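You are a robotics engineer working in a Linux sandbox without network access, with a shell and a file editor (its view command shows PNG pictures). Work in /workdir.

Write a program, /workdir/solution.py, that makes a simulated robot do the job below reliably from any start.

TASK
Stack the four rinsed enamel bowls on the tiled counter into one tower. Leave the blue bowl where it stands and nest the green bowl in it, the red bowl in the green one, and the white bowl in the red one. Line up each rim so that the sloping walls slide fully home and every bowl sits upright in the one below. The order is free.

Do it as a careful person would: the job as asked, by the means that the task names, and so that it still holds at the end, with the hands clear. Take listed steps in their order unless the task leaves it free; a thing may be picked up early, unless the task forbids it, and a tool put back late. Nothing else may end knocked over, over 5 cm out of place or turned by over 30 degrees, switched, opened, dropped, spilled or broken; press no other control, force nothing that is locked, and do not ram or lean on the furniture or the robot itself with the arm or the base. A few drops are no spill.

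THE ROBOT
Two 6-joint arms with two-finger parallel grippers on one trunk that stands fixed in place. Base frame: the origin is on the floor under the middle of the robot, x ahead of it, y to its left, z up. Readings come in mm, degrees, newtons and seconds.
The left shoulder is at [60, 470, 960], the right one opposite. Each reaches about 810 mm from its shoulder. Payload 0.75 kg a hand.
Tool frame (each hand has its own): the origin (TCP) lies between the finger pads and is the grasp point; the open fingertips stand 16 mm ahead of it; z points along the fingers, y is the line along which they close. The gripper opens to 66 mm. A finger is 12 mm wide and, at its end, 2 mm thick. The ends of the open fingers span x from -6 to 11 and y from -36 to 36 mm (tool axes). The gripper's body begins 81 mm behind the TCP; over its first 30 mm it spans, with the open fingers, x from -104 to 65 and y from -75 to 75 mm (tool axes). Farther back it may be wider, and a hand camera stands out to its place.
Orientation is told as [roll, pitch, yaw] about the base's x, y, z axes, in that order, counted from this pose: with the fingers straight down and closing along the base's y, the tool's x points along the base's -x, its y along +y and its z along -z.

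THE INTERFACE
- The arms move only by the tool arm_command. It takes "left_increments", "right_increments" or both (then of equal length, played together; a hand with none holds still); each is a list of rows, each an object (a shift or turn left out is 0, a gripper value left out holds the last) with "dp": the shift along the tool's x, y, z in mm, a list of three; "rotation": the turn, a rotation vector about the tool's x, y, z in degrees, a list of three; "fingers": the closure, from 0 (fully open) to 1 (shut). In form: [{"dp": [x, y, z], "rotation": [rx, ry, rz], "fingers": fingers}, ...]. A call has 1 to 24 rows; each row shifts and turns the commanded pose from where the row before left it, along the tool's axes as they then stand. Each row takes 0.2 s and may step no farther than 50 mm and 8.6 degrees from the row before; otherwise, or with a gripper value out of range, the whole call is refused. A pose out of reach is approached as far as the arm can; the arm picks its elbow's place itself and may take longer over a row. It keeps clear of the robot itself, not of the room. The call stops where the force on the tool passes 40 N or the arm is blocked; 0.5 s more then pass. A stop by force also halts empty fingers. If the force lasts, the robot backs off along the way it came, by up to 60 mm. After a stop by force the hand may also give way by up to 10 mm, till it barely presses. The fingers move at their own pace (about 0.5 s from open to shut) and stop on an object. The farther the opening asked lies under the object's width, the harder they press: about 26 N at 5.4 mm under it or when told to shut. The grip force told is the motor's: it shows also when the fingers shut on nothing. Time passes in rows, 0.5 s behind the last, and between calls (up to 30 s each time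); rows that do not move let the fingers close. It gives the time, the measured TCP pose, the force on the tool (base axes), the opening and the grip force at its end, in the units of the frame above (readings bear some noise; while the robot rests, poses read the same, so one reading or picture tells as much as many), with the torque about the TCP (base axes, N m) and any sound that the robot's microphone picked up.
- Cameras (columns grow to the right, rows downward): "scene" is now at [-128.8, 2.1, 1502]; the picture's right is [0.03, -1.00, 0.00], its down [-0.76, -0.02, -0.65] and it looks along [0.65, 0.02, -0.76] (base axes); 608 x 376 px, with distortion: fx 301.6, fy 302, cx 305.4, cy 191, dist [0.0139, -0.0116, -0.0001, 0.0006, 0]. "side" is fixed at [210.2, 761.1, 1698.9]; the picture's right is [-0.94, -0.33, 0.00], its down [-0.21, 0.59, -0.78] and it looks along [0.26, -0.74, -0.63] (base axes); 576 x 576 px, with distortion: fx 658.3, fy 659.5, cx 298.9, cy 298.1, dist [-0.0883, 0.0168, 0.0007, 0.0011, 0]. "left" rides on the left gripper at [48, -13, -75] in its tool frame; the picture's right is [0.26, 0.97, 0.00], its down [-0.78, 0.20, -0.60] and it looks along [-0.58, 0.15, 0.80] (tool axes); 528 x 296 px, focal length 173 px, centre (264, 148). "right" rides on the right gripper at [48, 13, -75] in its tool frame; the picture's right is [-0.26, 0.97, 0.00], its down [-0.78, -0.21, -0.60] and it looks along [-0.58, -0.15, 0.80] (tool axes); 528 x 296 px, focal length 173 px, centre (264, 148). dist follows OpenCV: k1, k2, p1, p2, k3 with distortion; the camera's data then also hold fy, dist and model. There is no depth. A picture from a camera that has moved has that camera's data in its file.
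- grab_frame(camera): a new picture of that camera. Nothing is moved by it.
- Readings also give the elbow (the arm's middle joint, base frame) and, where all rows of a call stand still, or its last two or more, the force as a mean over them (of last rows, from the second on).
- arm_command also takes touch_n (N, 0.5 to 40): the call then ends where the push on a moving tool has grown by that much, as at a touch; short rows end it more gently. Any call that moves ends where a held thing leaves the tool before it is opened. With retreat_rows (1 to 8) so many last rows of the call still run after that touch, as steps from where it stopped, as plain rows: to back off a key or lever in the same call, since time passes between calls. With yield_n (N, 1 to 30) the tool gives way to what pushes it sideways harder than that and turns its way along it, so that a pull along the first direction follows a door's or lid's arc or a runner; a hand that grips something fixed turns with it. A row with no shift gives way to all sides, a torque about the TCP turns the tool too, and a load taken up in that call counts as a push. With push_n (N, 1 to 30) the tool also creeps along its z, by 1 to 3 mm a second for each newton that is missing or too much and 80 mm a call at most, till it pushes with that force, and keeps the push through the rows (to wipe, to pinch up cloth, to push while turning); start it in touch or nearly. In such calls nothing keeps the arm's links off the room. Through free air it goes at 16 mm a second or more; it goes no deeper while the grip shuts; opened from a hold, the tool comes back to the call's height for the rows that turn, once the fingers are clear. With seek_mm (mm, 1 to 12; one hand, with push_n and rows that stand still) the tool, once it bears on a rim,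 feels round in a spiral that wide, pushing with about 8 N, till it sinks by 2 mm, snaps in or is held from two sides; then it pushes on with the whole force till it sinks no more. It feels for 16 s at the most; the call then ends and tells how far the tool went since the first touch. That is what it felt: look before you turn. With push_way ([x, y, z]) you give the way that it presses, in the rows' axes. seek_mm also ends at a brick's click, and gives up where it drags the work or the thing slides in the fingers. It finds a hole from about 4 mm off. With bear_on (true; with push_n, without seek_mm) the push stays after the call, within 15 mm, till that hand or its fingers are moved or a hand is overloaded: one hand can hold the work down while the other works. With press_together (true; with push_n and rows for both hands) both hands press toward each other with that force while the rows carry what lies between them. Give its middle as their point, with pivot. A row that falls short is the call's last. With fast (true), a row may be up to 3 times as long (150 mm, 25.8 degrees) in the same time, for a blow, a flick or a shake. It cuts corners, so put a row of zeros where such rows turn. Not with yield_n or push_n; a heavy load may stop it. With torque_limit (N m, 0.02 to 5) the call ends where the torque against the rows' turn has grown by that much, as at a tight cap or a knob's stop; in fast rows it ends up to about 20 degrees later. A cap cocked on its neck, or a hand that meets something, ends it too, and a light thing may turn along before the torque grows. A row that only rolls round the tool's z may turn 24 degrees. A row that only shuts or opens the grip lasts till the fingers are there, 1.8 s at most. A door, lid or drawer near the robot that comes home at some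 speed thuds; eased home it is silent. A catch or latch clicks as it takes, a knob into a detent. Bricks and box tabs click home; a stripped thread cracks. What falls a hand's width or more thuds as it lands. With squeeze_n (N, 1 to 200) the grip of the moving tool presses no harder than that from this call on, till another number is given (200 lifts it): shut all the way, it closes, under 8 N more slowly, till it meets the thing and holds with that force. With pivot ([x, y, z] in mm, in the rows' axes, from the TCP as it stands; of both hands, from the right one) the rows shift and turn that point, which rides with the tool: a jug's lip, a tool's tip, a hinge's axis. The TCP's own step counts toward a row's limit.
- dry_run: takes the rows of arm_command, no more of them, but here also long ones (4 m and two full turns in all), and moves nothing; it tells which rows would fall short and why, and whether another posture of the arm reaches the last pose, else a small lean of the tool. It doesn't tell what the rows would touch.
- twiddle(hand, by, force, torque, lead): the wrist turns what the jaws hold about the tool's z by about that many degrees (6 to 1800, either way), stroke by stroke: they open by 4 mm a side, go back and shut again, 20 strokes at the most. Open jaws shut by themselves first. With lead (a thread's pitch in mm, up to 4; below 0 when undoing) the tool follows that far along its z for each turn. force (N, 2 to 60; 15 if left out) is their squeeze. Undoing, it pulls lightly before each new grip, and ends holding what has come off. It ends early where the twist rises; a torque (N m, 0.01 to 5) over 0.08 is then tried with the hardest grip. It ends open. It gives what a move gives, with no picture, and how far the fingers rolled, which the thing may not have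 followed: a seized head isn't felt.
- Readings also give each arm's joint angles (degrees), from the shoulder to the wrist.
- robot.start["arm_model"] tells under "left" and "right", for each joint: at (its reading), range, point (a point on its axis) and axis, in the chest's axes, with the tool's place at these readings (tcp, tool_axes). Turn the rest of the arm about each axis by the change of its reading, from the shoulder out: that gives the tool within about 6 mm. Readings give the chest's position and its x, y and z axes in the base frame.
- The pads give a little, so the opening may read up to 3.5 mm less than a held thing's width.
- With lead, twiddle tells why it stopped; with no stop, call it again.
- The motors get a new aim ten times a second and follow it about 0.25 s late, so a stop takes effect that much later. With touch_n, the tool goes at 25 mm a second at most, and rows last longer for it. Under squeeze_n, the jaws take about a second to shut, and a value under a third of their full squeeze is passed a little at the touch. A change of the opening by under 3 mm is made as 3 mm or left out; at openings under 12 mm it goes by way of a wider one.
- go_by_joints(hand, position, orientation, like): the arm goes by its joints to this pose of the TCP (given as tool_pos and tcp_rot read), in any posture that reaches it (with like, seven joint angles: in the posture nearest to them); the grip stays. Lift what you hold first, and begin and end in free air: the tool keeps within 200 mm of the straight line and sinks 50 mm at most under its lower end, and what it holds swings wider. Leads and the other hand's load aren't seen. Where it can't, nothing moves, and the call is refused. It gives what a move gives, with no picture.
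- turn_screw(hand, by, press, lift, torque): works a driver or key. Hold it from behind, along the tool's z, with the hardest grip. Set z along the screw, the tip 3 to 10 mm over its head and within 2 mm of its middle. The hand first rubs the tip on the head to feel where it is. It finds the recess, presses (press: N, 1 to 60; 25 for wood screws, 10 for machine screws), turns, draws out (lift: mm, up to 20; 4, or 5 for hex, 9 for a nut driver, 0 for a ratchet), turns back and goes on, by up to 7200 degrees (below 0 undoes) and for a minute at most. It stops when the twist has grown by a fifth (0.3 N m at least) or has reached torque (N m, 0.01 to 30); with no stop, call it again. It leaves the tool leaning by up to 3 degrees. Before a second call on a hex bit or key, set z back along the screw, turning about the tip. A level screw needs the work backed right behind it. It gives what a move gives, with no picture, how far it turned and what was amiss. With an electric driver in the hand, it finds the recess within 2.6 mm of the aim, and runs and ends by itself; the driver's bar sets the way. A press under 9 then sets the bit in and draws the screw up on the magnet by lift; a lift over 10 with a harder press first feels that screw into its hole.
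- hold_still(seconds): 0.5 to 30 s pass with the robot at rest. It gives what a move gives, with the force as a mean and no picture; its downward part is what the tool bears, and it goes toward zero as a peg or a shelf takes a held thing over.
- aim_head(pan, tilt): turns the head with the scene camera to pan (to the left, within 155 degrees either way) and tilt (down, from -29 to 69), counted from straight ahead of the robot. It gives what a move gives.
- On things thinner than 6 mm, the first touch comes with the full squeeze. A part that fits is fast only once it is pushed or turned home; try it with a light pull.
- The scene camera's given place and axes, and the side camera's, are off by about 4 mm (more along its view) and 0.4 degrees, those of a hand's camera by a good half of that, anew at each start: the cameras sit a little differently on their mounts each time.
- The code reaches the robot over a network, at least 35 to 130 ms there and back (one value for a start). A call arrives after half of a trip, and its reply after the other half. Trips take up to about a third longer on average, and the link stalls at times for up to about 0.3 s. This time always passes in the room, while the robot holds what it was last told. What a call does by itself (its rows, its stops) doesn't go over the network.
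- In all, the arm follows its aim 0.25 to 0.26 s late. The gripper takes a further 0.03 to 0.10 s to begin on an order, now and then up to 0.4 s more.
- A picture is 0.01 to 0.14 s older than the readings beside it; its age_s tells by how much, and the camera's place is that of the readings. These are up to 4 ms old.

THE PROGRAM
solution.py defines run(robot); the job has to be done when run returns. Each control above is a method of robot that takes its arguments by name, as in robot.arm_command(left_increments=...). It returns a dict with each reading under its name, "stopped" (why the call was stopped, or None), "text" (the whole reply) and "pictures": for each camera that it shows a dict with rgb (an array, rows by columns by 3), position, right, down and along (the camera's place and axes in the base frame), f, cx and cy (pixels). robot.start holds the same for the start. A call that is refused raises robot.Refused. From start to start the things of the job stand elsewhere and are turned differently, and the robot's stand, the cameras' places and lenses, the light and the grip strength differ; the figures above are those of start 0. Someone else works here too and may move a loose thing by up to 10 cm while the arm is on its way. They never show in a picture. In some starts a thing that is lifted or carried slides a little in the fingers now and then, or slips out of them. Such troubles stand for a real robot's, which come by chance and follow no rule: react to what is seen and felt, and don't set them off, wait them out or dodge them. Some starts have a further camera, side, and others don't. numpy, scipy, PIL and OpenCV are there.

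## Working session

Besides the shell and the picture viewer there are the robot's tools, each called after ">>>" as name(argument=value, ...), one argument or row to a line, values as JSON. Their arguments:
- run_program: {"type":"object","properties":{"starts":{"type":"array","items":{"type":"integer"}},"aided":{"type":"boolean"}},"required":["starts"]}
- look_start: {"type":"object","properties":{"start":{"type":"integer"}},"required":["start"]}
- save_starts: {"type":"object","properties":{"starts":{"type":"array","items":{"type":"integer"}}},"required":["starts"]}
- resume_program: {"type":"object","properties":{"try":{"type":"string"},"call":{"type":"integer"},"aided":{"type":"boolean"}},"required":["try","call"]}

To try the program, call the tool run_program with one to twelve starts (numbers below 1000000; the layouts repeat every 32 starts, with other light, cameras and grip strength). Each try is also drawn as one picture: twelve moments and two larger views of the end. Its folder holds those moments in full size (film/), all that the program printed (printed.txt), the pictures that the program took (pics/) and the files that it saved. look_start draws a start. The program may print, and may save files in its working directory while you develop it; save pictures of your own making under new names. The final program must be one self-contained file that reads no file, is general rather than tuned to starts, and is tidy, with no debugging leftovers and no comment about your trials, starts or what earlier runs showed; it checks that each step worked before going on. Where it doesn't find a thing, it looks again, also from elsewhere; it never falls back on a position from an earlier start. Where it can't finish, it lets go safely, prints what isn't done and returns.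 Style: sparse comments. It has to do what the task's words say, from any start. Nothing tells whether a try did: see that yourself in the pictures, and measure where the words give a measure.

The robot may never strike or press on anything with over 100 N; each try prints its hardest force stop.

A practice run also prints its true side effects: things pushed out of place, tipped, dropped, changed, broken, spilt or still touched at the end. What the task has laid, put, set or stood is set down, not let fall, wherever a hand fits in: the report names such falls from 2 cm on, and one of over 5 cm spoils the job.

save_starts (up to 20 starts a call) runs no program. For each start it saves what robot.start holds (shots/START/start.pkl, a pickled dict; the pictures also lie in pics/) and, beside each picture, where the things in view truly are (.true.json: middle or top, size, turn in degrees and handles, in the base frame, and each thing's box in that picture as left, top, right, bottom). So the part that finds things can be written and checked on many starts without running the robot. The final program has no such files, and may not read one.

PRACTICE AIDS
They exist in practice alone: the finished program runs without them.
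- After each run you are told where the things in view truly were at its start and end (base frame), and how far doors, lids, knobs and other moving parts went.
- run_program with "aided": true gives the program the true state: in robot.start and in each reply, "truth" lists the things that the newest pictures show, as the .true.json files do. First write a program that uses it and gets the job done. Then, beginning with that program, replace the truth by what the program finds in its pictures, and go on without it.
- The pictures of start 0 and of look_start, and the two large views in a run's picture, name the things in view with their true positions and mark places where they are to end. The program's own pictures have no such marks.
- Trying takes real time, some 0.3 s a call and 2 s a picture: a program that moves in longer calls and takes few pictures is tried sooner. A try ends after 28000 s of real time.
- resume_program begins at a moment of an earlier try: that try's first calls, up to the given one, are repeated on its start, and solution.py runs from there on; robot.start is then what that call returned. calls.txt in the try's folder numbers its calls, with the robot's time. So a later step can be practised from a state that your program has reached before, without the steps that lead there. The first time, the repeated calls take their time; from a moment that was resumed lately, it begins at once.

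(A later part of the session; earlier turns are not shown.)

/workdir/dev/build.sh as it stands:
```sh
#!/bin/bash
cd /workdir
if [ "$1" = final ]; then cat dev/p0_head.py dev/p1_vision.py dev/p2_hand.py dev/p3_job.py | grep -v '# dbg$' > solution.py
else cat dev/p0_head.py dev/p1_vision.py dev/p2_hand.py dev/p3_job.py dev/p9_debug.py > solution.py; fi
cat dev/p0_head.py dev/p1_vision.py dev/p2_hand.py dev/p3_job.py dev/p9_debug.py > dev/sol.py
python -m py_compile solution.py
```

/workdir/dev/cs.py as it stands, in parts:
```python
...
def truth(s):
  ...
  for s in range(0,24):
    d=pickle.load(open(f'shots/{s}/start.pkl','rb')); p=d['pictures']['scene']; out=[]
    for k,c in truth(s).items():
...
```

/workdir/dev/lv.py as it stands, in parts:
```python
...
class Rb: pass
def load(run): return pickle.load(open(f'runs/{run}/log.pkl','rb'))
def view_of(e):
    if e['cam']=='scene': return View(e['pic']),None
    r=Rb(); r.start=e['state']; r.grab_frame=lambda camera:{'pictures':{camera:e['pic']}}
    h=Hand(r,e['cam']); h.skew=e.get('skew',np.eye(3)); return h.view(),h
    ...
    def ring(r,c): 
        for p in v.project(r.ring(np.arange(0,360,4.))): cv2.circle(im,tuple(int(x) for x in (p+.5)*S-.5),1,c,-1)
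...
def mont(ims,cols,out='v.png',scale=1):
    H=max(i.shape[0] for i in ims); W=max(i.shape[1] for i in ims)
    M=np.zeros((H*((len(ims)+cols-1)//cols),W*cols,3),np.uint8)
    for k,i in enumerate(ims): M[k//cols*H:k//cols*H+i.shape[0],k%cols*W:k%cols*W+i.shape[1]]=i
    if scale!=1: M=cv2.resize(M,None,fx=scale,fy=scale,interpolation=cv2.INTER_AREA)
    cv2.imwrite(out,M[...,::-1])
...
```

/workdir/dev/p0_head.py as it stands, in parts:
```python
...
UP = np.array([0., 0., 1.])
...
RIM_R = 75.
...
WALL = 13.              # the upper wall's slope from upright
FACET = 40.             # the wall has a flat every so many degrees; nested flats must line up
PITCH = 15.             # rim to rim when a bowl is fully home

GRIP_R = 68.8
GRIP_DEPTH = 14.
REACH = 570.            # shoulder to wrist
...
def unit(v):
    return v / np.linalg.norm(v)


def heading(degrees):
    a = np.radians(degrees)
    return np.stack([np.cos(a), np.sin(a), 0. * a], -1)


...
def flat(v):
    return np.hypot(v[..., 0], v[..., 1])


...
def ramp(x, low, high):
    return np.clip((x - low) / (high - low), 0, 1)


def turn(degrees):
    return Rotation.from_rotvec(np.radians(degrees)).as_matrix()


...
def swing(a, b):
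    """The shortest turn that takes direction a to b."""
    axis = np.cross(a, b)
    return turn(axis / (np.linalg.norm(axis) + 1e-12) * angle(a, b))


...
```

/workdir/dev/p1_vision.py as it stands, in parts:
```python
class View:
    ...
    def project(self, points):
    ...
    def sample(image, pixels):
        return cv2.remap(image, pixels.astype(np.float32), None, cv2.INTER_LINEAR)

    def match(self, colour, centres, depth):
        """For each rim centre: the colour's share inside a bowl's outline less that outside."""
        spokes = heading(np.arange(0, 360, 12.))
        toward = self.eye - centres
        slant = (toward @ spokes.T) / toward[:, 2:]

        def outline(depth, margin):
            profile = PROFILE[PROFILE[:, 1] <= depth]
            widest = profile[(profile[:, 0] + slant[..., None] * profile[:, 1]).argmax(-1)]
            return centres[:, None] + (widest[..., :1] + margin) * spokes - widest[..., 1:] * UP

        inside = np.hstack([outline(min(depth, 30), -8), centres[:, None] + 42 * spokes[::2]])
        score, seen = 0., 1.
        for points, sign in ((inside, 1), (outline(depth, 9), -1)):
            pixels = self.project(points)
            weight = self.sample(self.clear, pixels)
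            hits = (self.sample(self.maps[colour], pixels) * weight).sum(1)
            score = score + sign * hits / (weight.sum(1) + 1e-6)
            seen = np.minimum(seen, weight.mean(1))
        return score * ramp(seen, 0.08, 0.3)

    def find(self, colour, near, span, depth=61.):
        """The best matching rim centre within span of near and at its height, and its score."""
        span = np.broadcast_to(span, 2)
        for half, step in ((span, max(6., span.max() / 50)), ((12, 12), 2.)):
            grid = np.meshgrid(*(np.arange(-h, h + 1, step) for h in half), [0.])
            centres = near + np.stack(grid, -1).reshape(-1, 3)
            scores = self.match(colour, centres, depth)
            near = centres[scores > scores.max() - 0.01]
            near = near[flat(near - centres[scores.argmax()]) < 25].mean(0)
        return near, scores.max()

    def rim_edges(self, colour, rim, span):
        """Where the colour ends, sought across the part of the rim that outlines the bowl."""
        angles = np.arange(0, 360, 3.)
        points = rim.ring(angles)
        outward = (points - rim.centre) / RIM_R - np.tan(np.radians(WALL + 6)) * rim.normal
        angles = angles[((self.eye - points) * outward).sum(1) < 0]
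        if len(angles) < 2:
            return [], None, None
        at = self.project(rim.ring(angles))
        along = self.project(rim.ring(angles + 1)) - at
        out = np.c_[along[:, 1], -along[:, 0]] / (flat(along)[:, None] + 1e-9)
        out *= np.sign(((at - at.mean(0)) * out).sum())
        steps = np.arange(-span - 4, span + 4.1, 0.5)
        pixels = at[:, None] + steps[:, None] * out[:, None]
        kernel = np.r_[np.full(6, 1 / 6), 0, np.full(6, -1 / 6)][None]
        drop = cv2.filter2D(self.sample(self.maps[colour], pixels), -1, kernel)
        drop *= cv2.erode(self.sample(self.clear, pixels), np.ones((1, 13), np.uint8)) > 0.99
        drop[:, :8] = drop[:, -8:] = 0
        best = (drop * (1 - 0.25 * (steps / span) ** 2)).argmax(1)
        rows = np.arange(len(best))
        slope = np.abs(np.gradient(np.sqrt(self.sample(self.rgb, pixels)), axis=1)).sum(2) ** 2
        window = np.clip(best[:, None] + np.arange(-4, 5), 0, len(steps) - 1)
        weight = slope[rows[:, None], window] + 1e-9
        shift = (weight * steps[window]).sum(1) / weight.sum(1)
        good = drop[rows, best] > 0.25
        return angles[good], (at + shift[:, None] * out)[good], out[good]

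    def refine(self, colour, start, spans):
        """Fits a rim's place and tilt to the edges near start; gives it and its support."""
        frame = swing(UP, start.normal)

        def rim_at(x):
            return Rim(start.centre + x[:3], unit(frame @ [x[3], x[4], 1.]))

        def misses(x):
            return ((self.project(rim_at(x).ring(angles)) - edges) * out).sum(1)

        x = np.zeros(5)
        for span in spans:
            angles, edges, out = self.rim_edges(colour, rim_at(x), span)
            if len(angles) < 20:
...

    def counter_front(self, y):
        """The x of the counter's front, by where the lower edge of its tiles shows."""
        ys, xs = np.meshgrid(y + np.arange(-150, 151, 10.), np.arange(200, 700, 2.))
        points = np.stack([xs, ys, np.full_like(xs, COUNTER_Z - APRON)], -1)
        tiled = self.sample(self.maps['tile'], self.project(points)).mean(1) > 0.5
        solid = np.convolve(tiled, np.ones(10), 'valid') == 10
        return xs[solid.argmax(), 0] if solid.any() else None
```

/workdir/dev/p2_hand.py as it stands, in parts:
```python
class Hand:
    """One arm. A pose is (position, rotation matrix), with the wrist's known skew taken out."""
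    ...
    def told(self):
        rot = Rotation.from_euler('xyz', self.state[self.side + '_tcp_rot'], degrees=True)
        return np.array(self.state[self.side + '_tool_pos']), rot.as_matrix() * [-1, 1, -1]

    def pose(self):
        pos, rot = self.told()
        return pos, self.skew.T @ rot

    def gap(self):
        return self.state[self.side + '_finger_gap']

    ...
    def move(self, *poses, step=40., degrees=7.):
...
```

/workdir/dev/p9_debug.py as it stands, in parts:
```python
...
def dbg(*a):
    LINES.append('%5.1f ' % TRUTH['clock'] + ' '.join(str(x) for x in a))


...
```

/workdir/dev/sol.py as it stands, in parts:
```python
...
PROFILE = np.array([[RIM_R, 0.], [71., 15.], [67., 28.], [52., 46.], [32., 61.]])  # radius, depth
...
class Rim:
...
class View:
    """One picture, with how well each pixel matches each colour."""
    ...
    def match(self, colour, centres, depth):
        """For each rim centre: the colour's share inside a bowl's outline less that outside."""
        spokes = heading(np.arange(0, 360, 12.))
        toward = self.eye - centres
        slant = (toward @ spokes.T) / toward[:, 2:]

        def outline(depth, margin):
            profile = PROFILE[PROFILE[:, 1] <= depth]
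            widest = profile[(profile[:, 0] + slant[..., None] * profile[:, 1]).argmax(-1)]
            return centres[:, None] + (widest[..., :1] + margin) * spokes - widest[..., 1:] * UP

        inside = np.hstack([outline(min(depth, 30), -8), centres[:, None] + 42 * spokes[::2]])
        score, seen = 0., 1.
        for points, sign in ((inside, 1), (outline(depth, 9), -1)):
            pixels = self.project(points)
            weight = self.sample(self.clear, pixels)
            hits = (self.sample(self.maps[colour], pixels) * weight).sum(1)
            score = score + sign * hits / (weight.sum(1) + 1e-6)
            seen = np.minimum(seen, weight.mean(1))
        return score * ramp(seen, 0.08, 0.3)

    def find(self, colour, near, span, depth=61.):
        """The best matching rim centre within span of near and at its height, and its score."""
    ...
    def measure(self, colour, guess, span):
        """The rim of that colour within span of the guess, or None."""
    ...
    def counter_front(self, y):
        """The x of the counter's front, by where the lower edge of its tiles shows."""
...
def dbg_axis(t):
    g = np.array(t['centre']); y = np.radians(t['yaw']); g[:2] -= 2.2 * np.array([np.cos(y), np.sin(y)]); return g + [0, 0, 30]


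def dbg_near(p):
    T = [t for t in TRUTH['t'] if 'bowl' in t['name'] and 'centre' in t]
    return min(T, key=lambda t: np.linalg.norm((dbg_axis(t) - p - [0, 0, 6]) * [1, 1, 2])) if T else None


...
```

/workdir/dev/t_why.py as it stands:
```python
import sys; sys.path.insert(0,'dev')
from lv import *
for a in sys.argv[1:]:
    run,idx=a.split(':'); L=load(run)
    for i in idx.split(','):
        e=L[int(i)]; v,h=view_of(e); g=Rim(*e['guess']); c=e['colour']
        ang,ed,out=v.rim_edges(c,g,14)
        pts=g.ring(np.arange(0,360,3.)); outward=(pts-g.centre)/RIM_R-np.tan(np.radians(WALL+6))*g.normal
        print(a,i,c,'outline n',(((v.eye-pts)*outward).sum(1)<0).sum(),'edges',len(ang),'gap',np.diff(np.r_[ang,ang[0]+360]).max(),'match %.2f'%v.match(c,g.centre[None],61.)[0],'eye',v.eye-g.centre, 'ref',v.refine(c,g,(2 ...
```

```bash
cd /workdir && python - <<'E'
p='dev/p1_vision.py'; s=open(p).read()
s=s.replace("""        slant = (toward @ spokes.T) / toward[:, 2:]

        def outline(depth, margin):
            profile = PROFILE[PROFILE[:, 1] <= depth]
            widest = profile[(profile[:, 0] + slant[..., None] * profile[:, 1]).argmax(-1)]
""","""        ahead, above = (toward @ spokes.T)[..., None], toward[:, 2, None, None]

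        def outline(depth, margin):
            profile = PROFILE[PROFILE[:, 1] <= depth]
            radii, depths = profile.T
            widest = profile[(radii + (ahead - radii) * depths / (above + depths)).argmax(-1)]
""")
open(p,'w').write(s)
E
dev/build.sh; python dev/t_why.py 009_start2:8,73,79,86 009_start10:16,38 009_start7:9,31,37
cat > dev/t_reg.py <<'E'
import sys,glob,time; sys.path.insert(0,'dev')
from lv import *
import sol
from multiprocessing import Pool
def one(run):
    L=load(run); out=[]
    for i,e in enumerate(L):
        if 'guess' not in e: continue
        v,h=view_of(e); g=Rim(*e['guess']); c=e['colour']
        r=v.measure(c,g,e.get('span',60))
        sol.TRUTH['t']=e['truth']
        if r is None: out.append((run,i,c,None,None,None,None)); continue
        t=dbg_near(r.centre)
        out.append((run,i,c,r.centre-dbg_axis(t) if t else np.zeros(3),r.support,v.match(c,r.centre[None],61.)[0],np.zeros(3) if e['rim'] is None else r.centre-e['rim'][0]))
    return out
runs=[p.split('/')[1] for a in sys.argv[1:] for p in sorted(glob.glob(f'runs/{a}*/log.pkl'))]
with Pool(2) as P:
    for out in P.map(one,runs):
        good=[o for o in out if o[3] is not None]
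        print(out[0][0],len(out),'none:',[(o[1],o[2]) for o in out if o[3] is None])
        print('   low match',[(o[1],o[2],round(o[5],2)) for o in sorted(good,key=lambda o:o[5])[:5]],'\n   low sup',[(o[1],o[2],round(o[4])) for o in sorted(good,key=lambda o:o[4])[:5]])
        print('   far',[(o[1],o[2],o[3]) for o in good if np.linalg.norm(o[3])>15][:8],' changed',[(o[1],o[6]) for o in good if np.linalg.norm(o[6])>2][:8])
E
time python dev/t_reg.py 009
```

```text
009_start2:8,73,79,86 8 green outline n 120 edges 53 gap 129.0 match 0.94 eye [-70.4  34.1  76.7] ref 42.82652216883453
009_start2:8,73,79,86 73 red outline n 120 edges 85 gap 78.0 match 0.32 eye [-88.   -8.2  71.8] ref 61.37043062111728
009_start2:8,73,79,86 79 white outline n 120 edges 60 gap 114.0 match 0.57 eye [-57.3  51.5  93.5] ref 55.77597735222365
009_start2:8,73,79,86 86 white outline n 120 edges 41 gap 81.0 match 0.37 eye [-80.1   0.8  89.7] ref 36.9342764389968
009_start10:16,38 16 red outline n 120 edges 59 gap 117.0 match 1.00 eye [-73.3  10.   92.4] ref 45.61377855365422
009_start10:16,38 38 white outline n 120 edges 87 gap 102.0 match 0.03 eye [-62.9  47.  141.3] ref 79.60884165190424
009_start7:9,31,37 9 green outline n 120 edges 37 gap 111.0 match 0.40 eye [-81.5 -24.7  84.3] ref 36.80807409887804
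009_start7:9,31,37 31 white outline n 120 edges 67 gap 117.0 match 0.72 eye [-58.5  49.   94.7] ref 65.44553083508782
009_start7:9,31,37 37 white outline n 120 edges 62 gap 114.0 match 0.66 eye [-72.5  24.9  93.1] ref 57.75610471094293
009_start0 55 none: [(36, 'red'), (44, 'red'), (52, 'red'), (60, 'red'), (68, 'red'), (76, 'red'), (84, 'red'), (92, 'red'), (100, 'red'), (108, 'red'), (124, 'red'), (132, 'red'), (140, 'red'), (148, 'red'), (156, 'red'), (164, 'red'), (172, 'red')]
   low match [(19, 'green', np.float32(0.84)), (16, 'green', np.float32(0.84)), (20, 'green', np.float32(0.86)), (7, 'green', np.float32(0.88)), (11, 'green', np.float32(0.93))] 
   low sup [(27, 'red', 32), (28, 'red', 48), (19, 'green', 52), (16, 'green', 54), (7, 'green', 56)]
   far [(27, 'red', array([ 3.8, 11.6,  9.3]))]  changed []
009_start10 59 none: []
   low match [(74, 'white', np.float32(0.56)), (68, 'white', np.float32(0.57)), (44, 'white', np.float32(0.57)), (80, 'white', np.float32(0.57)), (59, 'white', np.float32(0.57))] 
   low sup [(14, 'red', 38), (12, 'red', 40), (30, 'red', 43), (28, 'red', 45), (24, 'red', 45)]
   far []  changed []
009_start2 85 none: [(100, 'white')]
   low match [(102, 'white', np.float32(0.32)), (73, 'red', np.float32(0.36)), (86, 'white', np.float32(0.37)), (79, 'white', np.float32(0.57)), (64, 'green', np.float32(0.59))] 
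   low sup [(16, 'green', 32), (86, 'white', 37), (40, 'green', 37), (24, 'green', 38), (4, 'green', 40)]
   far []  changed []
009_start7 65 none: [(59, 'white'), (64, 'white'), (72, 'red'), (78, 'red'), (84, 'red'), (90, 'red'), (96, 'red'), (102, 'red'), (108, 'red'), (114, 'red'), (120, 'red'), (126, 'red'), (132, 'red'), (138, 'red'), (144, 'red')]
   low match [(53, 'white', np.float32(0.42)), (58, 'white', np.float32(0.43)), (65, 'white', np.float32(0.46)), (55, 'white', np.float32(0.56)), (66, 'white', np.float32(0.56))] 
   low sup [(53, 'white', 26), (9, 'green', 37), (26, 'red', 41), (7, 'green', 41), (15, 'green', 41)]
   far [(65, 'white', array([ -8.2,  -7.5, -10.1]))]  changed [(65, array([ 5.6, -6.6,  1. ]))]
real	0m23.035s
user	0m37.322s
sys	0m0.358s
```

```bash
cd /workdir && grep -v survey runs/009_start7/notes.txt | sed -n 76,112p | cut -c1-230; python dev/lv.py 009_start7:53,55,58,59,64,65
```

```text
201.8 pinch gap 5.4
206.6   look 50 white vs guess [ 1.8 -5.1  1.2] n [-0.2 -0.1] sup 77 tipdepth -39.3 gap 40.2 | vs true [-0.3  4.6 -4.8] tilt 0 yaw 16.0
208.2   look 51 white vs guess [0.8 1.8 0. ] n [-0.2  0. ] sup 70 tipdepth 6.1 gap 40.2 | vs true [ 0.4  6.4 -4.9] tilt 0 yaw 16.0
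209.2 grip white az -52 miss [ 0.6 -0.7  0.2] d 338 J [ 35.5  30.7 106.6]
210.6 pinch gap 3.5
212.0   look 52 white vs guess [ 7.3  4.5 -0.5] n [ 0.7 -2.4] sup 45 tipdepth 14.5 gap 3.5 | vs true [ 1.1  3.7 -5.3] tilt 3 yaw 24.0
216.9   look 53 white NONE
216.9 tower check 0.98 0.98 [ 8. -4.  0.]
218.7 lag [  4.4   2.  -12.1] [14.1, 17.7, 6.1] d 548 J [ 13.2  55.4 136.9]
223.3   look 55 white vs guess [0.2 1.8 1.3] n [-2.8 -2.5] sup 43 tipdepth 14.1 gap 3.5 | vs true [-1.4  1.4 -7.2] tilt 4 yaw 33.0
223.3 SEAT white az -6 [-2.5  3.7  6.9] tilt 3.7 lag [ 1.8  3.6 15.9] [4.4, 5.6, 11.9] TRUE (489,22,982 t2 y32) (489,22,997 t2 y32) (489,22,1012 t2 y32) (488,23,1030 t4 y33)
226.1   look 56 white vs guess [-0.5  0.4 -1.7] n [ 0.2 -2.1] sup 46 tipdepth 14.5 gap 3.2 | vs true [ 1.   0.  -8.3] tilt 3 yaw 13.0
226.1 tower check 0.97 0.97 [-3.3 -0.7  0. ]
227.8 lag [ 4.2 -0.6  1.4] [8.3, 5.9, 6.8] d 559 J [ 26.2  67.9 109.8]
232.3   look 58 white NONE
232.3 SEAT white az 14 [-1.9  3.8 15.1] tilt 3.1 lag [ 2.7  2.7 23.5] [13.2, 10.3, 18.2] TRUE (487,27,981 t1 y34) (488,26,996 t1 y34) (487,27,1011 t1 y34) (488,28,1042 t6 y15)
235.5   look 59 white vs guess [ 2.1  1.3 -5.4] n [ 0.5 -0.8] sup 36 tipdepth 10.1 gap 3.0 | vs true [ 2.4 -0.8 -4.5] tilt 1 yaw 26.0
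235.5 tower check 0.91 0.91 [-3.3  5.3  0. ]
237.2 lag [ 2.   0.2 -5.4] [10.8, 12.7, 7.3] d 556 J [  0.2  57.1 154.1]
241.6   look 61 white vs guess [-0.7 -0.2  1.6] n [-2.8  0.8] sup 43 tipdepth 9.8 gap 3.0 | vs true [-0.7  1.3 -5.2] tilt 2 yaw 26.0
241.6 SEAT white az -16 [-0.4  2.5  6.9] tilt 2.9 lag [ 2.2  2.2 15.5] [-0.7, -2.0, 6.9] TRUE (487,27,981 t1 y26) (486,27,997 t1 y26) (486,27,1012 t1 y26) (487,27,1028 t2 y26)
244.6   look 62 white vs guess [ 1.6  0.5 -9.4] n [3.  1.9] sup 49 tipdepth 4.0 gap 3.0 | vs true [ 2.8  1.1 -8.3] tilt 4 yaw 5.0
244.6 tower check 0.93 0.93 [ 2. -2.  0.]
246.3 lag [  3.4   1.7 -15.2] [19.5, 19.0, 6.8] d 544 J [ 21.   57.5 120.6]
250.8   look 64 white NONE
250.8 SEAT white az 4 [-3.3  2.4 -3.9] tilt 1.1 lag [0.3 2.7 6.7] [2.3, 1.5, 6.4] TRUE (478,26,981 t0 y29) (478,26,996 t0 y29) (478,26,1011 t0 y29) (488,31,1042 t19 y6)
257.9   look 65 white vs guess [-22.5   9.7  14. ] n [-24.8  -3.2] sup 77 tipdepth -61.2 gap 40.0 | vs true [-13.8  -1.  -11.1] tilt 18 yaw 9.0
257.9 INSPECT white pitch 29.0 tilt 25.8 TRUE (472,27,981 t0 y33) (472,26,996 t0 y33) (472,27,1011 t0 y33) (481,32,1041 t18 y9)
261.0   look 66 white NONE
261.0 TROUBLE the white bowl is not seen where it was
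278.3 PLAN white right lean 39 dist 618 relay None front 330.0
282.1   look 72 red NONE
282.1 TROUBLE the red bowl is not seen where it was
299.5 PLAN white right lean 39 dist 619 relay None front 330.0
303.3   look 78 red NONE
303.3 TROUBLE the red bowl is not seen where it was
320.4 PLAN white right lean 39 dist 617 relay None front 330.0
```

View /workdir/v.png

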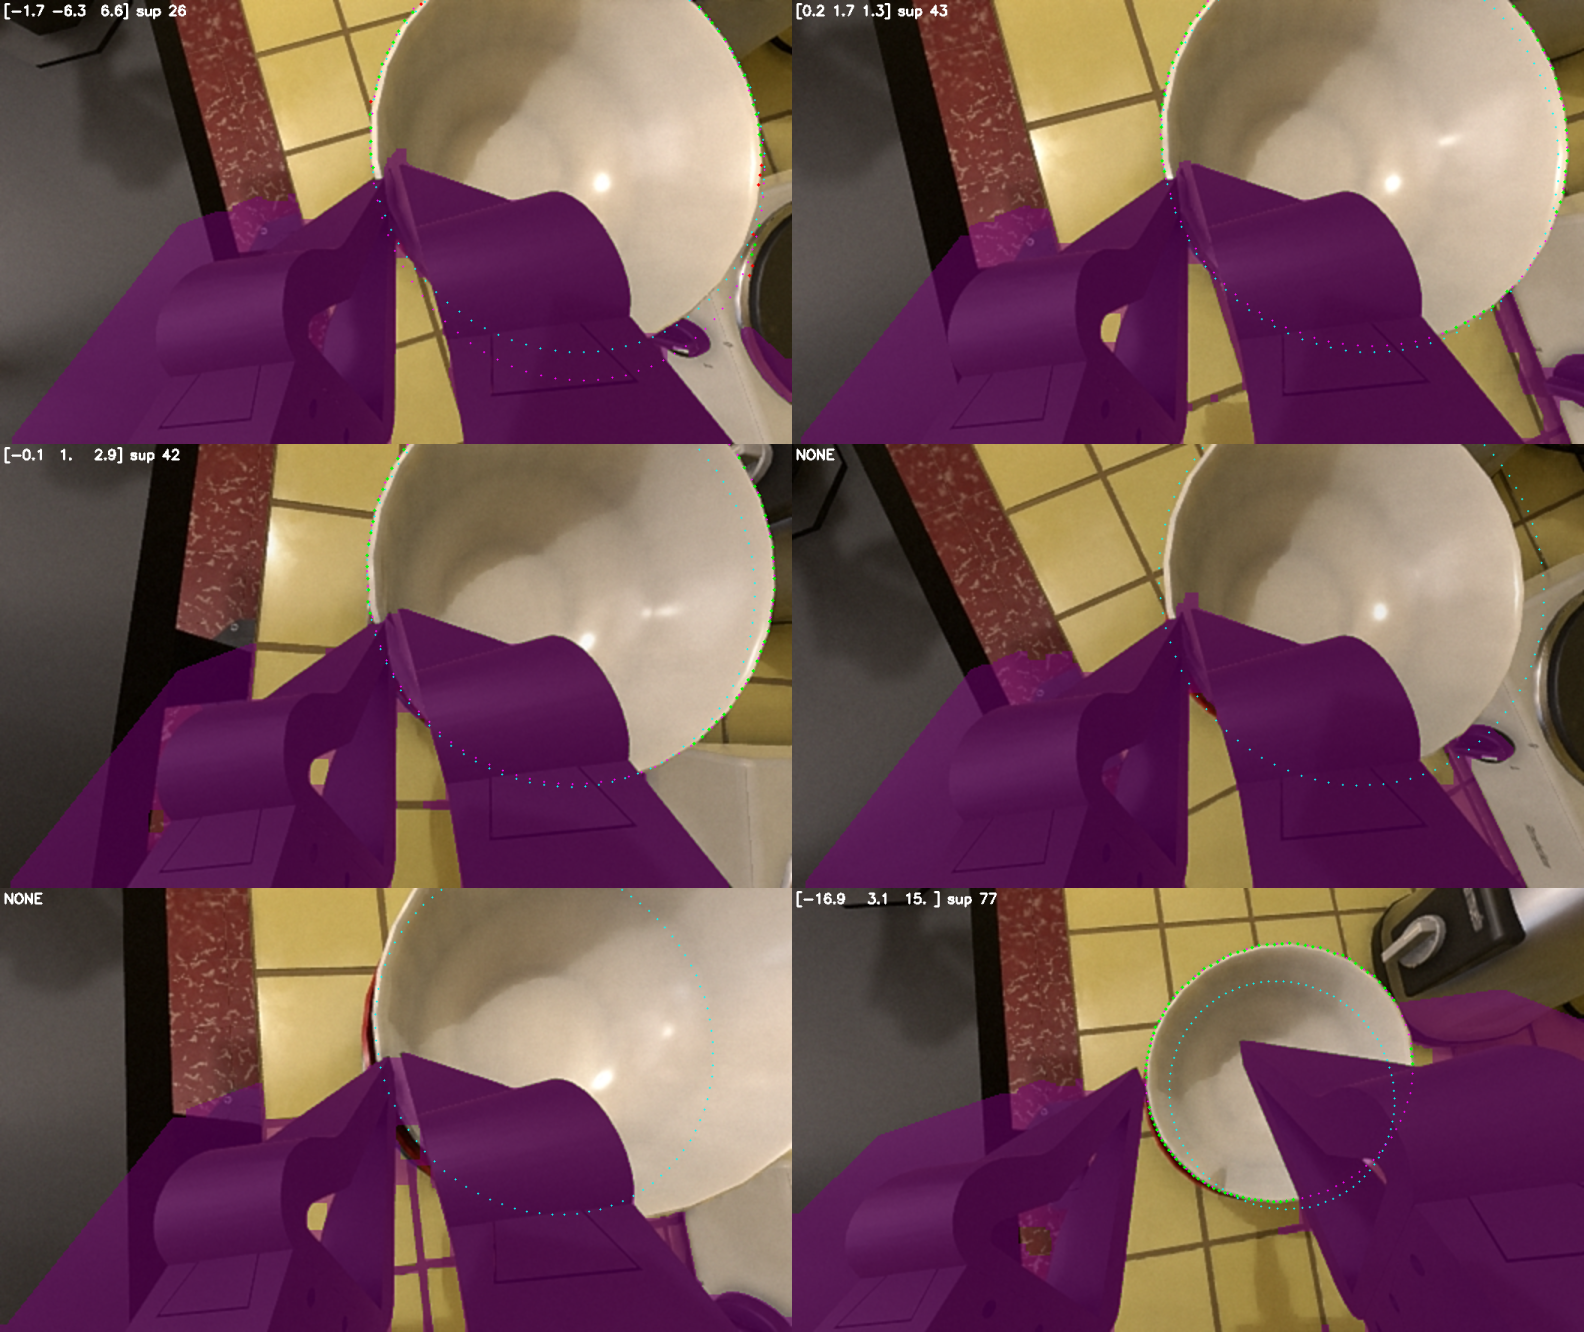

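```bash
cd /workdir && sed -n 62,78p runs/009_start0/calls.txt; cat runs/009_start0/printed.txt | head
```

```text
62 87.5 s arm_command
63 89.7 s arm_command
64 89.7 s grab_frame
65 91.5 s arm_command
66 91.6 s grab_frame
67 92.5 s arm_command
68 93.2 s arm_command
69 94.0 s arm_command
70 95.1 s arm_command
71 96.5 s arm_command
72 96.5 s grab_frame
73 99.0 s arm_command
74 100.1 s arm_command
75 101.6 s arm_command
76 102.6 s arm_command
77 105.1 s arm_command
78 105.2 s grab_frame
Not nested: red, white. the red bowl is not seen where it was
```

```bash
cd /workdir && cat > dev/x1.py <<'E'

def real_run(robot):
    h=Hand(robot,'left')
    def snap():
        robot.grab_frame(camera='scene'); robot.grab_frame(camera='left')
        dbg(h.told()[0],h.gap(),h.state['left_finger_force'],[(t['centre'],t['tilt'],t['yaw']) for t in TRUTH['t'] if 'bowl' in t['name'] and 'centre' in t and t['centre'][1]>60])
    snap()
    pos,rot=h.pose()
    try:
        for d in ([0,0,40],[0,0,75],[-6,-28,75],[-12,-56,75],[-18,-84,75],[-24,-112,75],[-30,-140,75],[-36,-168,75],[-42,-196,75],[-48,-224,75]):
            h.move((pos+d,rot),step=28); snap()
    except Trouble as e:
        dbg(e,h.state['text']); snap(); robot.hold_still(seconds=0.5); snap()
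E
cat dev/p0_head.py dev/p1_vision.py dev/p2_hand.py dev/p3_job.py dev/p9_debug.py dev/x1.py > solution.py
```

```text
(no output)
```

>>> resume_program(
  try="009_start0",
  call=71,
  aided=true,
)

```text
start 0: the program ran to its end; ended at 100 s after 11 calls; force stops 0; side effects: none; picture: runs/010_start0/film.png
truly, at the start (base frame, mm): enamel bowl middle [559.0, -184.0, 951.0], turned 112.0 degrees; enamel bowl top [505.0, 12.0, 924.0], turned -97.0 degrees; enamel bowl middle [559.0, 261.0, 951.0], turned -165.0 degrees; enamel bowl top [560.0, -186.0, 924.0], turned 112.0 degrees; enamel bowl middle [591.0, -481.0, 951.0], turned -54.0 degrees; enamel bowl top [561.0, 262.0, 924.0], turned -165.0 degrees; enamel bowl middle [505.0, 10.0, 951.0], turned -97.0 degrees; stove oven dial middle [390.0, 657.0, 833.0], turned to 0.0 degrees (shut 0.0, open 260.0)
truly, at the end (base frame, mm): enamel bowl middle [503.0, 27.0, 966.0], turned 114.0 degrees; enamel bowl top [504.0, 25.0, 924.0], turned -86.0 degrees; enamel bowl middle [567.0, 242.0, 951.0], turned -174.0 degrees; enamel bowl top [503.0, 25.0, 940.0], turned 114.0 degrees; enamel bowl middle [591.0, -481.0, 951.0], turned -54.0 degrees; enamel bowl top [569.0, 242.0, 924.0], turned -174.0 degrees; enamel bowl middle [504.0, 23.0, 951.0], turned -86.0 degrees; blender speed dial middle [762.0, 150.0, 975.0], turned to 0.0 degrees (shut 0.0, open 110.0); pink dish cloth middle [387.0, -734.0, 921.0], its own corners [[283.0, -636.0, 921.0], [287.0, -833.0, 921.0], [486.0, -829.0, 921.0], [481.0, -632.0, 921.0]], 100% lying open; dish cabinet left drawer middle [587.0, 212.0, 709.0], slid to 0.0 (shut 0.0, open 312.0); blender middle [860.0, 150.0, 1000.0], turned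 -90.0 degrees; blender jar middle [860.0, 129.0, 1165.0], turned -90.0 degrees; blender lid middle [860.0, 150.0, 1282.0], turned -90.0 degrees; enamel spoon middle [896.0, 440.0, 1048.0], turned -180.0 degrees; enamel spoon middle [903.0, 440.0, 1049.0], turned 180.0 degrees
truly, parts that move: stove oven dial turns from 0 (shut) to 260 (open) degrees: 0 at the start, 0 to 0 on the way, 0 at the end; stove front right knob turns from 0 (shut) to 160 (open) degrees: 0 at the start, 0 to 0 on the way, 0 at the end; left hot plate heat dial turns from 210 (shut) to 0 (open) degrees: 210 at the start, 210 to 210 on the way, 210 at the end; blender speed dial turns from 0 (shut) to 110 (open) degrees: 0 at the start, 0 to 0 on the way, 0 at the end; dish cabinet left drawer slides from 0 (shut) to 312 (open) mm: 0 at the start, 0 to 0 on the way, 0 at the end; right hot plate heat dial turns from 210 (shut) to 0 (open) degrees: 210 at the start, 210 to 210 on the way, 210 at the end; dish cabinet right drawer slides from 0 (shut) to 312 (open) mm: 0 at the start, 0 to 0 on the way, 0 at the end
```

```bash
cd /workdir && cut -c1-900 runs/010_start0/notes.txt
```

```text
  0.0 [ 502.1  247.8 1013.8] 3.6 26.5 [([565.0, 249.0, 972.0], 3, -179.0)]
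 97.5 [ 501.3  246.8 1055.2] 6.8 3.9 [([541.0, 236.0, 976.0], 38, 170.0)]
 98.9 stopped in row 2 (left hand): the held thing left the tool; the commanded pose is now the measured one clock: 98.9
left_tool_pos: [500.7, 246.6, 1074.8]
left_tcp_rot: [-9.0, 36.6, 108.1]
left_force: [-6.0, 0.5, -3.6]
left_ft_torque: [0.04, -0.34, 0.18]
left_finger_gap: 0.0
left_finger_force: 20.2
left_joint angles: [17.9, 6.7, 0.0, 86.7, 26.7, 58.7, 120.6]
left_elbow: [150.1, 441.0, 1250.9]
right_tool_pos: [268.6, -540.2, 1152.0]
right_tcp_rot: [14.0, 20.5, -85.8]
right_force: [-2.2, 1.2, -4.1]
right_ft_torque: [-0.17, -0.33, -0.09]
right_finger_gap: 40.3
right_finger_force: 0.2
right_joint angles: [-40.6, -24.9, 0.0, 100.2, 25.5, 107.3, 54.9]
right_elbow: [5.0, -422.9, 1257.0]
left joints allow a turn about the tool's z of: [290.0, -50.0]
chest position: [0.0, -0.2, 960.2]
chest axes: [[1.0, 0.0, 0.0], [0.0, 1.0, 0.0], [0.0, 0.0, 1.0]]
head pan, tilt: [-4.9, 42.1]
stopped in row 2 (left hand): the held thing left the tool; the commanded pose is now the measured one
 98.9 [ 500.7  246.6 1074.8] 0.0 20.2 [([567.0, 242.0, 951.0], 0, -174.0)]
100.1 [ 500.7  246.6 1074.8] 0.0 20.2 [([567.0, 242.0, 951.0], 0, -174.0)]
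```

```bash
cd /workdir && awk '$1>260 && $1<285' runs/009_start7/notes.txt | cut -c1-200; python - <<'E'
import sys; sys.path.insert(0,'dev')
from lv import *
from cs import truth
L=load('009_start7')
for i in range(67,72):
    e=L[i]; v=View(e['pic']); print(i,e['cam'],[(z,)+v.find('white',np.array([540,-90,z]),(240,570),d) for z,d in ((981,61),(1010,61),(1040,15))])
mont([cv2.resize(np.array(L[67]['pic']['rgb']),None,fx=2,fy=2),cv2.resize((np.dstack([View(L[67]['pic']).maps['white']]*3)*255).astype(np.uint8),None,fx=2,fy=2)],1)
for s in range(24):
    d=pickle.load(open(f'shots/{s}/start.pkl','rb')); T=truth(s); f=View(d['pictures']['scene']).counter_front(T['blue'][1]); f=335+50*round((f-335)/50)
    print(s,f,' '.join('%s(%.0f,%.0f)'%(c[0],T[c][0]-f,T[c][1]) for c in ('red','blue','green','white')),end=' | ' if s%2==0 else '\n')
E
```

```text
261.0   look 66 white NONE
261.0 TROUBLE the white bowl is not seen where it was
269.6 survey white [ 678.9 -296.5  981. ] 0.55
269.6 survey red [ 471.   29. 1011.] 0.22
271.1 survey red [ 289.2 -635.7 1011. ] 0.25
272.9 survey red [ 472.3   26.7 1011. ] 0.24
274.5 survey red [ 471.7   29.3 1011. ] 0.23
278.3 survey red [ 463.6   -1.8 1011. ] 0.61
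278.3 PLAN white right lean 39 dist 618 relay None front 330.0
282.1   look 72 red NONE
282.1 TROUBLE the red bowl is not seen where it was
67 scene [(981, array([596.,  44., 981.]), np.float32(0.5517876)), (1010, array([ 501.45,   29.25, 1010.  ]), np.float32(0.5707013)), (1040, array([ 460.27,   27.33, 1040.  ]), np.float32(0.62758815))]
68 scene [(981, array([595.4,  47.8, 981. ]), np.float32(0.5496968)), (1010, array([ 500.2,   30.4, 1010. ]), np.float32(0.5847581)), (1040, array([ 463. ,   28.2, 1040. ]), np.float32(0.62037))]
69 scene [(981, array([ 642.5, -465.2,  981. ]), np.float32(0.5980898)), (1010, array([ 506.31,   28.  , 1010.  ]), np.float32(0.5685797)), (1040, array([ 464.2,   28. , 1040. ]), np.float32(0.6180748))]
70 scene [(981, array([597.4,  43.8, 981. ]), np.float32(0.5480355)), (1010, array([ 501.77,   28.57, 1010.  ]), np.float32(0.57140243)), (1040, array([ 462.46,   26.57, 1040.  ]), np.float32(0.6152992))]
71 right [(981, array([458.27,  87.07, 981.  ]), np.float32(0.74747473)), (1010, array([ 459.03,   50.8 , 1010.  ]), np.float32(0.6464646)), (1040, array([ 425.4,   -8.2, 1040. ]), np.float32(0.44997594))]
0 435 r(126,262) b(70,12) g(125,-186) w(155,-479) | 1 435 r(83,236) b(159,-34) g(69,-212) w(90,-459)
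2 435 r(75,231) b(182,25) g(109,-243) w(92,-478) | 3 385 r(135,291) b(175,1) g(64,-214) w(75,-446)
4 385 r(205,254) b(147,0) g(114,-217) w(157,-479) | 5 435 r(237,258) b(171,30) g(90,-218) w(106,-449)
6 485 r(69,216) b(150,29) g(176,-193) w(92,-403) | 7 335 r(212,239) b(149,16) g(69,-201) w(176,-504)
8 435 r(125,231) b(57,28) g(158,-209) w(196,-453) | 9 385 r(75,223) b(175,-40) g(68,-246) w(125,-477)
10 335 r(170,231) b(128,-6) g(175,-227) w(182,-442) | 11 435 r(120,226) b(60,16) g(192,-198) w(184,-403)
12 485 r(133,299) b(75,7) g(84,-187) w(118,-443) | 13 435 r(168,333) b(196,86) g(81,-193) w(104,-494)
14 335 r(190,272) b(134,73) g(115,-221) w(59,-408) | 15 335 r(89,328) b(194,51) g(103,-228) w(106,-449)
16 385 r(70,322) b(157,-10) g(201,-212) w(103,-434) | 17 435 r(170,307) b(206,76) g(85,-201) w(103,-434)
18 435 r(131,263) b(136,49) g(67,-208) w(211,-464) | 19 435 r(152,275) b(174,-14) g(165,-203) w(101,-501)
20 335 r(126,293) b(187,40) g(170,-316) w(176,-516) | 21 335 r(68,256) b(177,40) g(78,-186) w(158,-492)
22 485 r(100,345) b(172,60) g(94,-190) w(168,-402) | 23 435 r(132,231) b(142,17) g(166,-208) w(71,-478)
```

View /workdir/v.png

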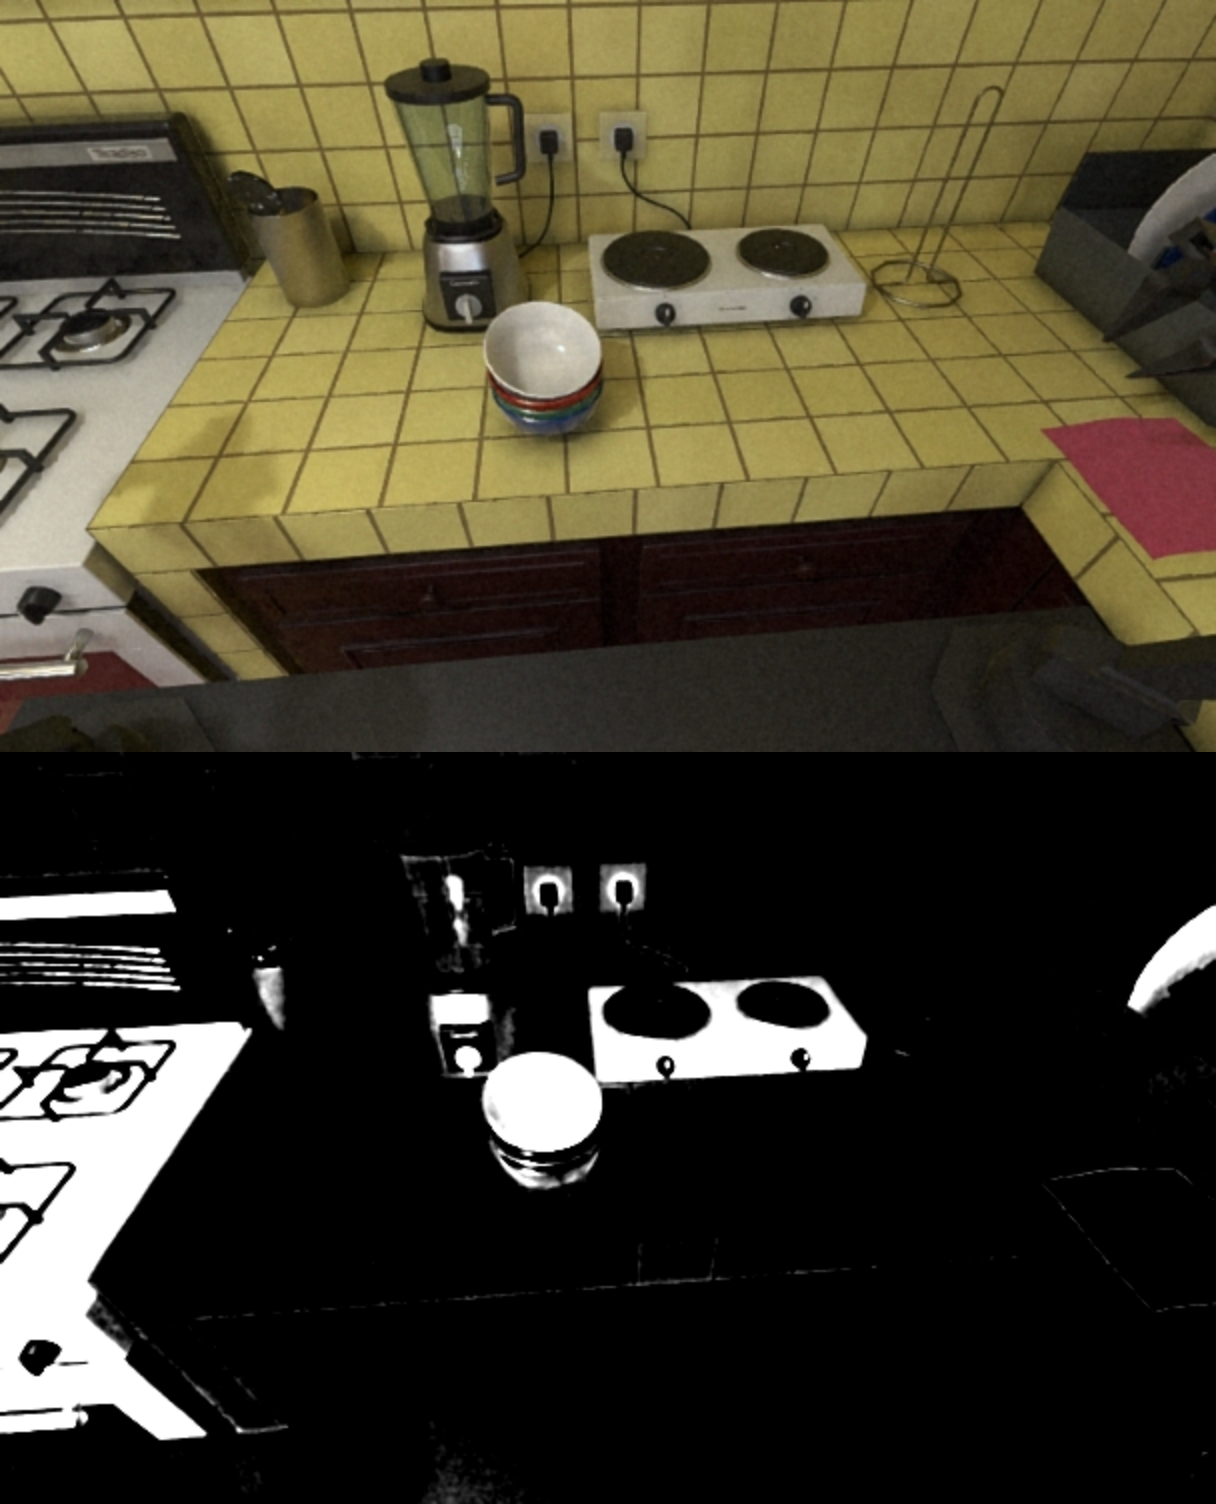

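```bash
cd /workdir && python - <<'E'
p='dev/p0_head.py'; s=open(p).read()
s=s.replace("GRIP_DEPTH = 14.","GRIP_DEPTH = 13.")
s=s.replace("""PITCH = 15.             # rim to rim when a bowl is fully home
""","""PITCH = 15.             # rim to rim when a bowl is fully home; twice that on crossed flats
LANE = 200.             # so far behind the counter's front a carried bowl clears the appliances
""")
open(p,'w').write(s)

p='dev/p1_vision.py'; s=open(p).read()
a=s.index("    def match("); b=s.index("    def find(")
s=s[:a]+'''    def shares(self, colour, centres, depth=61.):
        """For each rim centre: the colour's share inside and outside a bowl's outline, and how
        much of that is in sight."""
        spokes = heading(np.arange(0, 360, 12.))
        toward = self.eye - centres
        ahead, above = (toward @ spokes.T)[..., None], toward[:, 2, None, None]

        def outline(depth, margin):
            profile = PROFILE[PROFILE[:, 1] <= depth]
            radii, depths = profile.T
            widest = profile[(radii + (ahead - radii) * depths / (above + depths)).argmax(-1)]
            return centres[:, None] + (widest[..., :1] + margin) * spokes - widest[..., 1:] * UP

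        inside = np.hstack([outline(min(depth, 30), -8), centres[:, None] + 42 * spokes[::2]])
        shares, seen = [], 1.
        for points in (inside, outline(depth, 9)):
            pixels = self.project(points)
            weight = self.sample(self.clear, pixels)
            hits = (self.sample(self.maps[colour], pixels) * weight).sum(1)
            shares.append(hits / (weight.sum(1) + 1e-6))
            seen = np.minimum(seen, weight.mean(1))
        return *shares, seen

    def fills(self, colour, rim):
        return self.shares(colour, rim.centre[None])[0][0] > 0.4

'''+s[b:]
s=s.replace("""            scores = self.match(colour, centres, depth)
""","""            inside, outside, seen = self.shares(colour, centres, depth)
            scores = (inside - outside) * ramp(seen, 0.08, 0.3)
""")
a=s.index("    def rim_edges("); b=s.index("    def counter_front(")
s=s[:a]+'''    def rim_edges(self, colour, rim, span):
        """Edges across the part of the rim that outlines the bowl: angle, pixel, outward
        direction, and whether the colour ends there or just meets a like one."""
        angles = np.arange(0, 360, 3.)
        points = rim.ring(angles)
        outward = (points - rim.centre) / RIM_R - np.tan(np.radians(WALL + 6)) * rim.normal
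        outlining = ((self.eye - points) * outward).sum(1) < 0
        at = self.project(points)
        along = self.project(rim.ring(angles + 1)) - at
        out = np.c_[along[:, 1], -along[:, 0]] / (flat(along)[:, None] + 1e-9)
        out *= np.sign(((at - at.mean(0)) * out).sum())
        steps = np.arange(-span - 4, span + 4.1, 0.5)
        pixels = at[:, None] + steps[:, None] * out[:, None]
        tint = self.sample(self.maps[colour], pixels)
        tone = np.sqrt(self.sample(self.rgb, pixels))
        kernel = np.r_[np.full(6, 1 / 6), 0, np.full(6, -1 / 6)][None]
        drop = cv2.filter2D(tint, -1, kernel)
        alike = cv2.erode(tint, np.ones((1, 13), np.uint8)) > 0.8
        contrast = np.abs(cv2.filter2D(tone, -1, kernel)).sum(2)
        edge = np.maximum(drop, 0.4 * alike * contrast / (contrast + 0.8))
        edge *= cv2.erode(self.sample(self.clear, pixels), np.ones((1, 13), np.uint8)) > 0.99
        edge[:, :8] = edge[:, -8:] = 0
        best = (edge * (1 - 0.25 * (steps / span) ** 2)).argmax(1)
        rows = np.arange(len(best))
        window = np.clip(best[:, None] + np.arange(-4, 5), 0, len(steps) - 1)
        weight = np.abs(np.gradient(tone, axis=1)).sum(2)[rows[:, None], window] ** 2 + 1e-9
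        shift = (weight * steps[window]).sum(1) / weight.sum(1)
        good = outlining & (edge[rows, best] > 0.22)
        return angles[good], (at + shift[:, None] * out)[good], out[good], ~alike[rows, best][good]

    def refine(self, colour, start, spans):
        """Fits a rim's place and tilt to the edges near start; gives it and its support."""
        frame = swing(UP, start.normal)

        def rim_at(x):
            return Rim(start.centre + x[:3], unit(frame @ [x[3], x[4], 1.]))

        def misses(x):
            return ((self.project(rim_at(x).ring(angles)) - edges) * out).sum(1)

        x = np.zeros(5)
        for span in spans:
            angles, edges, out, sure = self.rim_edges(colour, rim_at(x), span)
            if sure.sum() < 15:
                return None, 0.
            weight = np.where(sure, 1., 0.6)
            x = least_squares(lambda x: np.r_[weight * misses(x), x[:3] / 25, x[3:] / 0.1], x,
                              loss='cauchy', f_scale=max(span / 6, 0.8),
                              x_scale=[1, 1, 1, .01, .01], max_nfev=10).x
        miss = misses(x)
        agreed = angles[np.abs(miss) < 1.5]
        if len(agreed) < 20 or np.diff(np.r_[agreed, agreed[0] + 360]).max() > 200:
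            return None, 0.
        rim = rim_at(x)
        rim.dbg = (angles, edges, miss)  # dbg
        return rim, (weight * np.exp(-miss ** 2)).sum()

    def measure(self, colour, guess, span):
        """The rim of that colour within span of the guess, or None."""
        def best(starts):
            return max((self.refine(colour, start, (24, 14, 8, 4, 3)) for start in starts),
                       key=lambda fit: fit[1])

        finds = [self.find(colour, guess.centre + rise * UP, span) for rise in (0., -12., 12.)]
        starts = [guess] + [Rim(centre, guess.normal) for centre, score in finds if score > 0.3]
        rim, support = best(starts)
        if support < 40:
            tilted = best(Rim(starts[-1].centre, turn(18 * heading(way)) @ guess.normal)
                          for way in (0, 90, 180, 270))
            if tilted[1] > support + 8:
                rim, support = tilted
        if rim is not None:
            rim, support = max((rim, support), self.refine(colour, rim, (10, 6, 3)),
                               key=lambda fit: fit[1])
            rim.support = support  # dbg
        return rim if support > 22 and self.fills(colour, rim) else None

'''+s[b:]
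open(p,'w').write(s)
E
sed -i 's/v.match(c,r.centre\[None\],61.)\[0\]/float(v.shares(c,r.centre[None])[0][0])/' dev/t_reg.py; dev/build.sh; time python dev/t_reg.py 009;  python dev/lv.py 009_start7:53,59,64,66 009_start2:100,86
```

```text
009_start0 55 none: [(36, 'red'), (44, 'red'), (52, 'red'), (60, 'red'), (68, 'red'), (76, 'red'), (84, 'red'), (92, 'red'), (100, 'red'), (108, 'red'), (124, 'red'), (132, 'red'), (140, 'red'), (148, 'red'), (156, 'red'), (164, 'red'), (172, 'red')]
   low match [(20, 'green', 0.86), (11, 'green', 0.93), (4, 'green', 0.95), (8, 'green', 0.96), (1, 'blue', 0.96)] 
   low sup [(27, 'red', 43), (28, 'red', 48), (19, 'green', 53), (16, 'green', 54), (22, 'green', 55)]
   far []  changed []
009_start10 59 none: []
   low match [(80, 'white', 0.66), (62, 'white', 0.66), (47, 'white', 0.67), (74, 'white', 0.67), (44, 'white', 0.67)] 
   low sup [(14, 'red', 37), (12, 'red', 41), (30, 'red', 44), (24, 'red', 47), (20, 'red', 48)]
   far []  changed []
009_start2 85 none: []
   low match [(79, 'white', 0.57), (82, 'white', 0.6), (84, 'white', 0.62), (85, 'white', 0.65), (78, 'white', 0.67)] 
   low sup [(16, 'green', 32), (40, 'green', 37), (24, 'green', 38), (4, 'green', 42), (12, 'green', 43)]
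   far []  changed []
009_start7 65 none: [(72, 'red'), (78, 'red'), (84, 'red'), (90, 'red'), (96, 'red'), (102, 'red'), (108, 'red'), (114, 'red'), (120, 'red'), (126, 'red'), (132, 'red'), (138, 'red'), (144, 'red')]
   low match [(37, 'white', 0.62), (41, 'white', 0.64), (45, 'white', 0.64), (36, 'white', 0.65), (49, 'white', 0.66)] 
   low sup [(64, 'white', 23), (9, 'green', 36), (15, 'green', 41), (7, 'green', 42), (20, 'red', 43)]
   far [(64, 'white', array([-10.2,  -0.7, -11. ])), (65, 'white', array([-14.2,  -1.1, -11.4]))]  changed []
real	0m20.764s
user	0m37.967s
sys	0m0.520s
```

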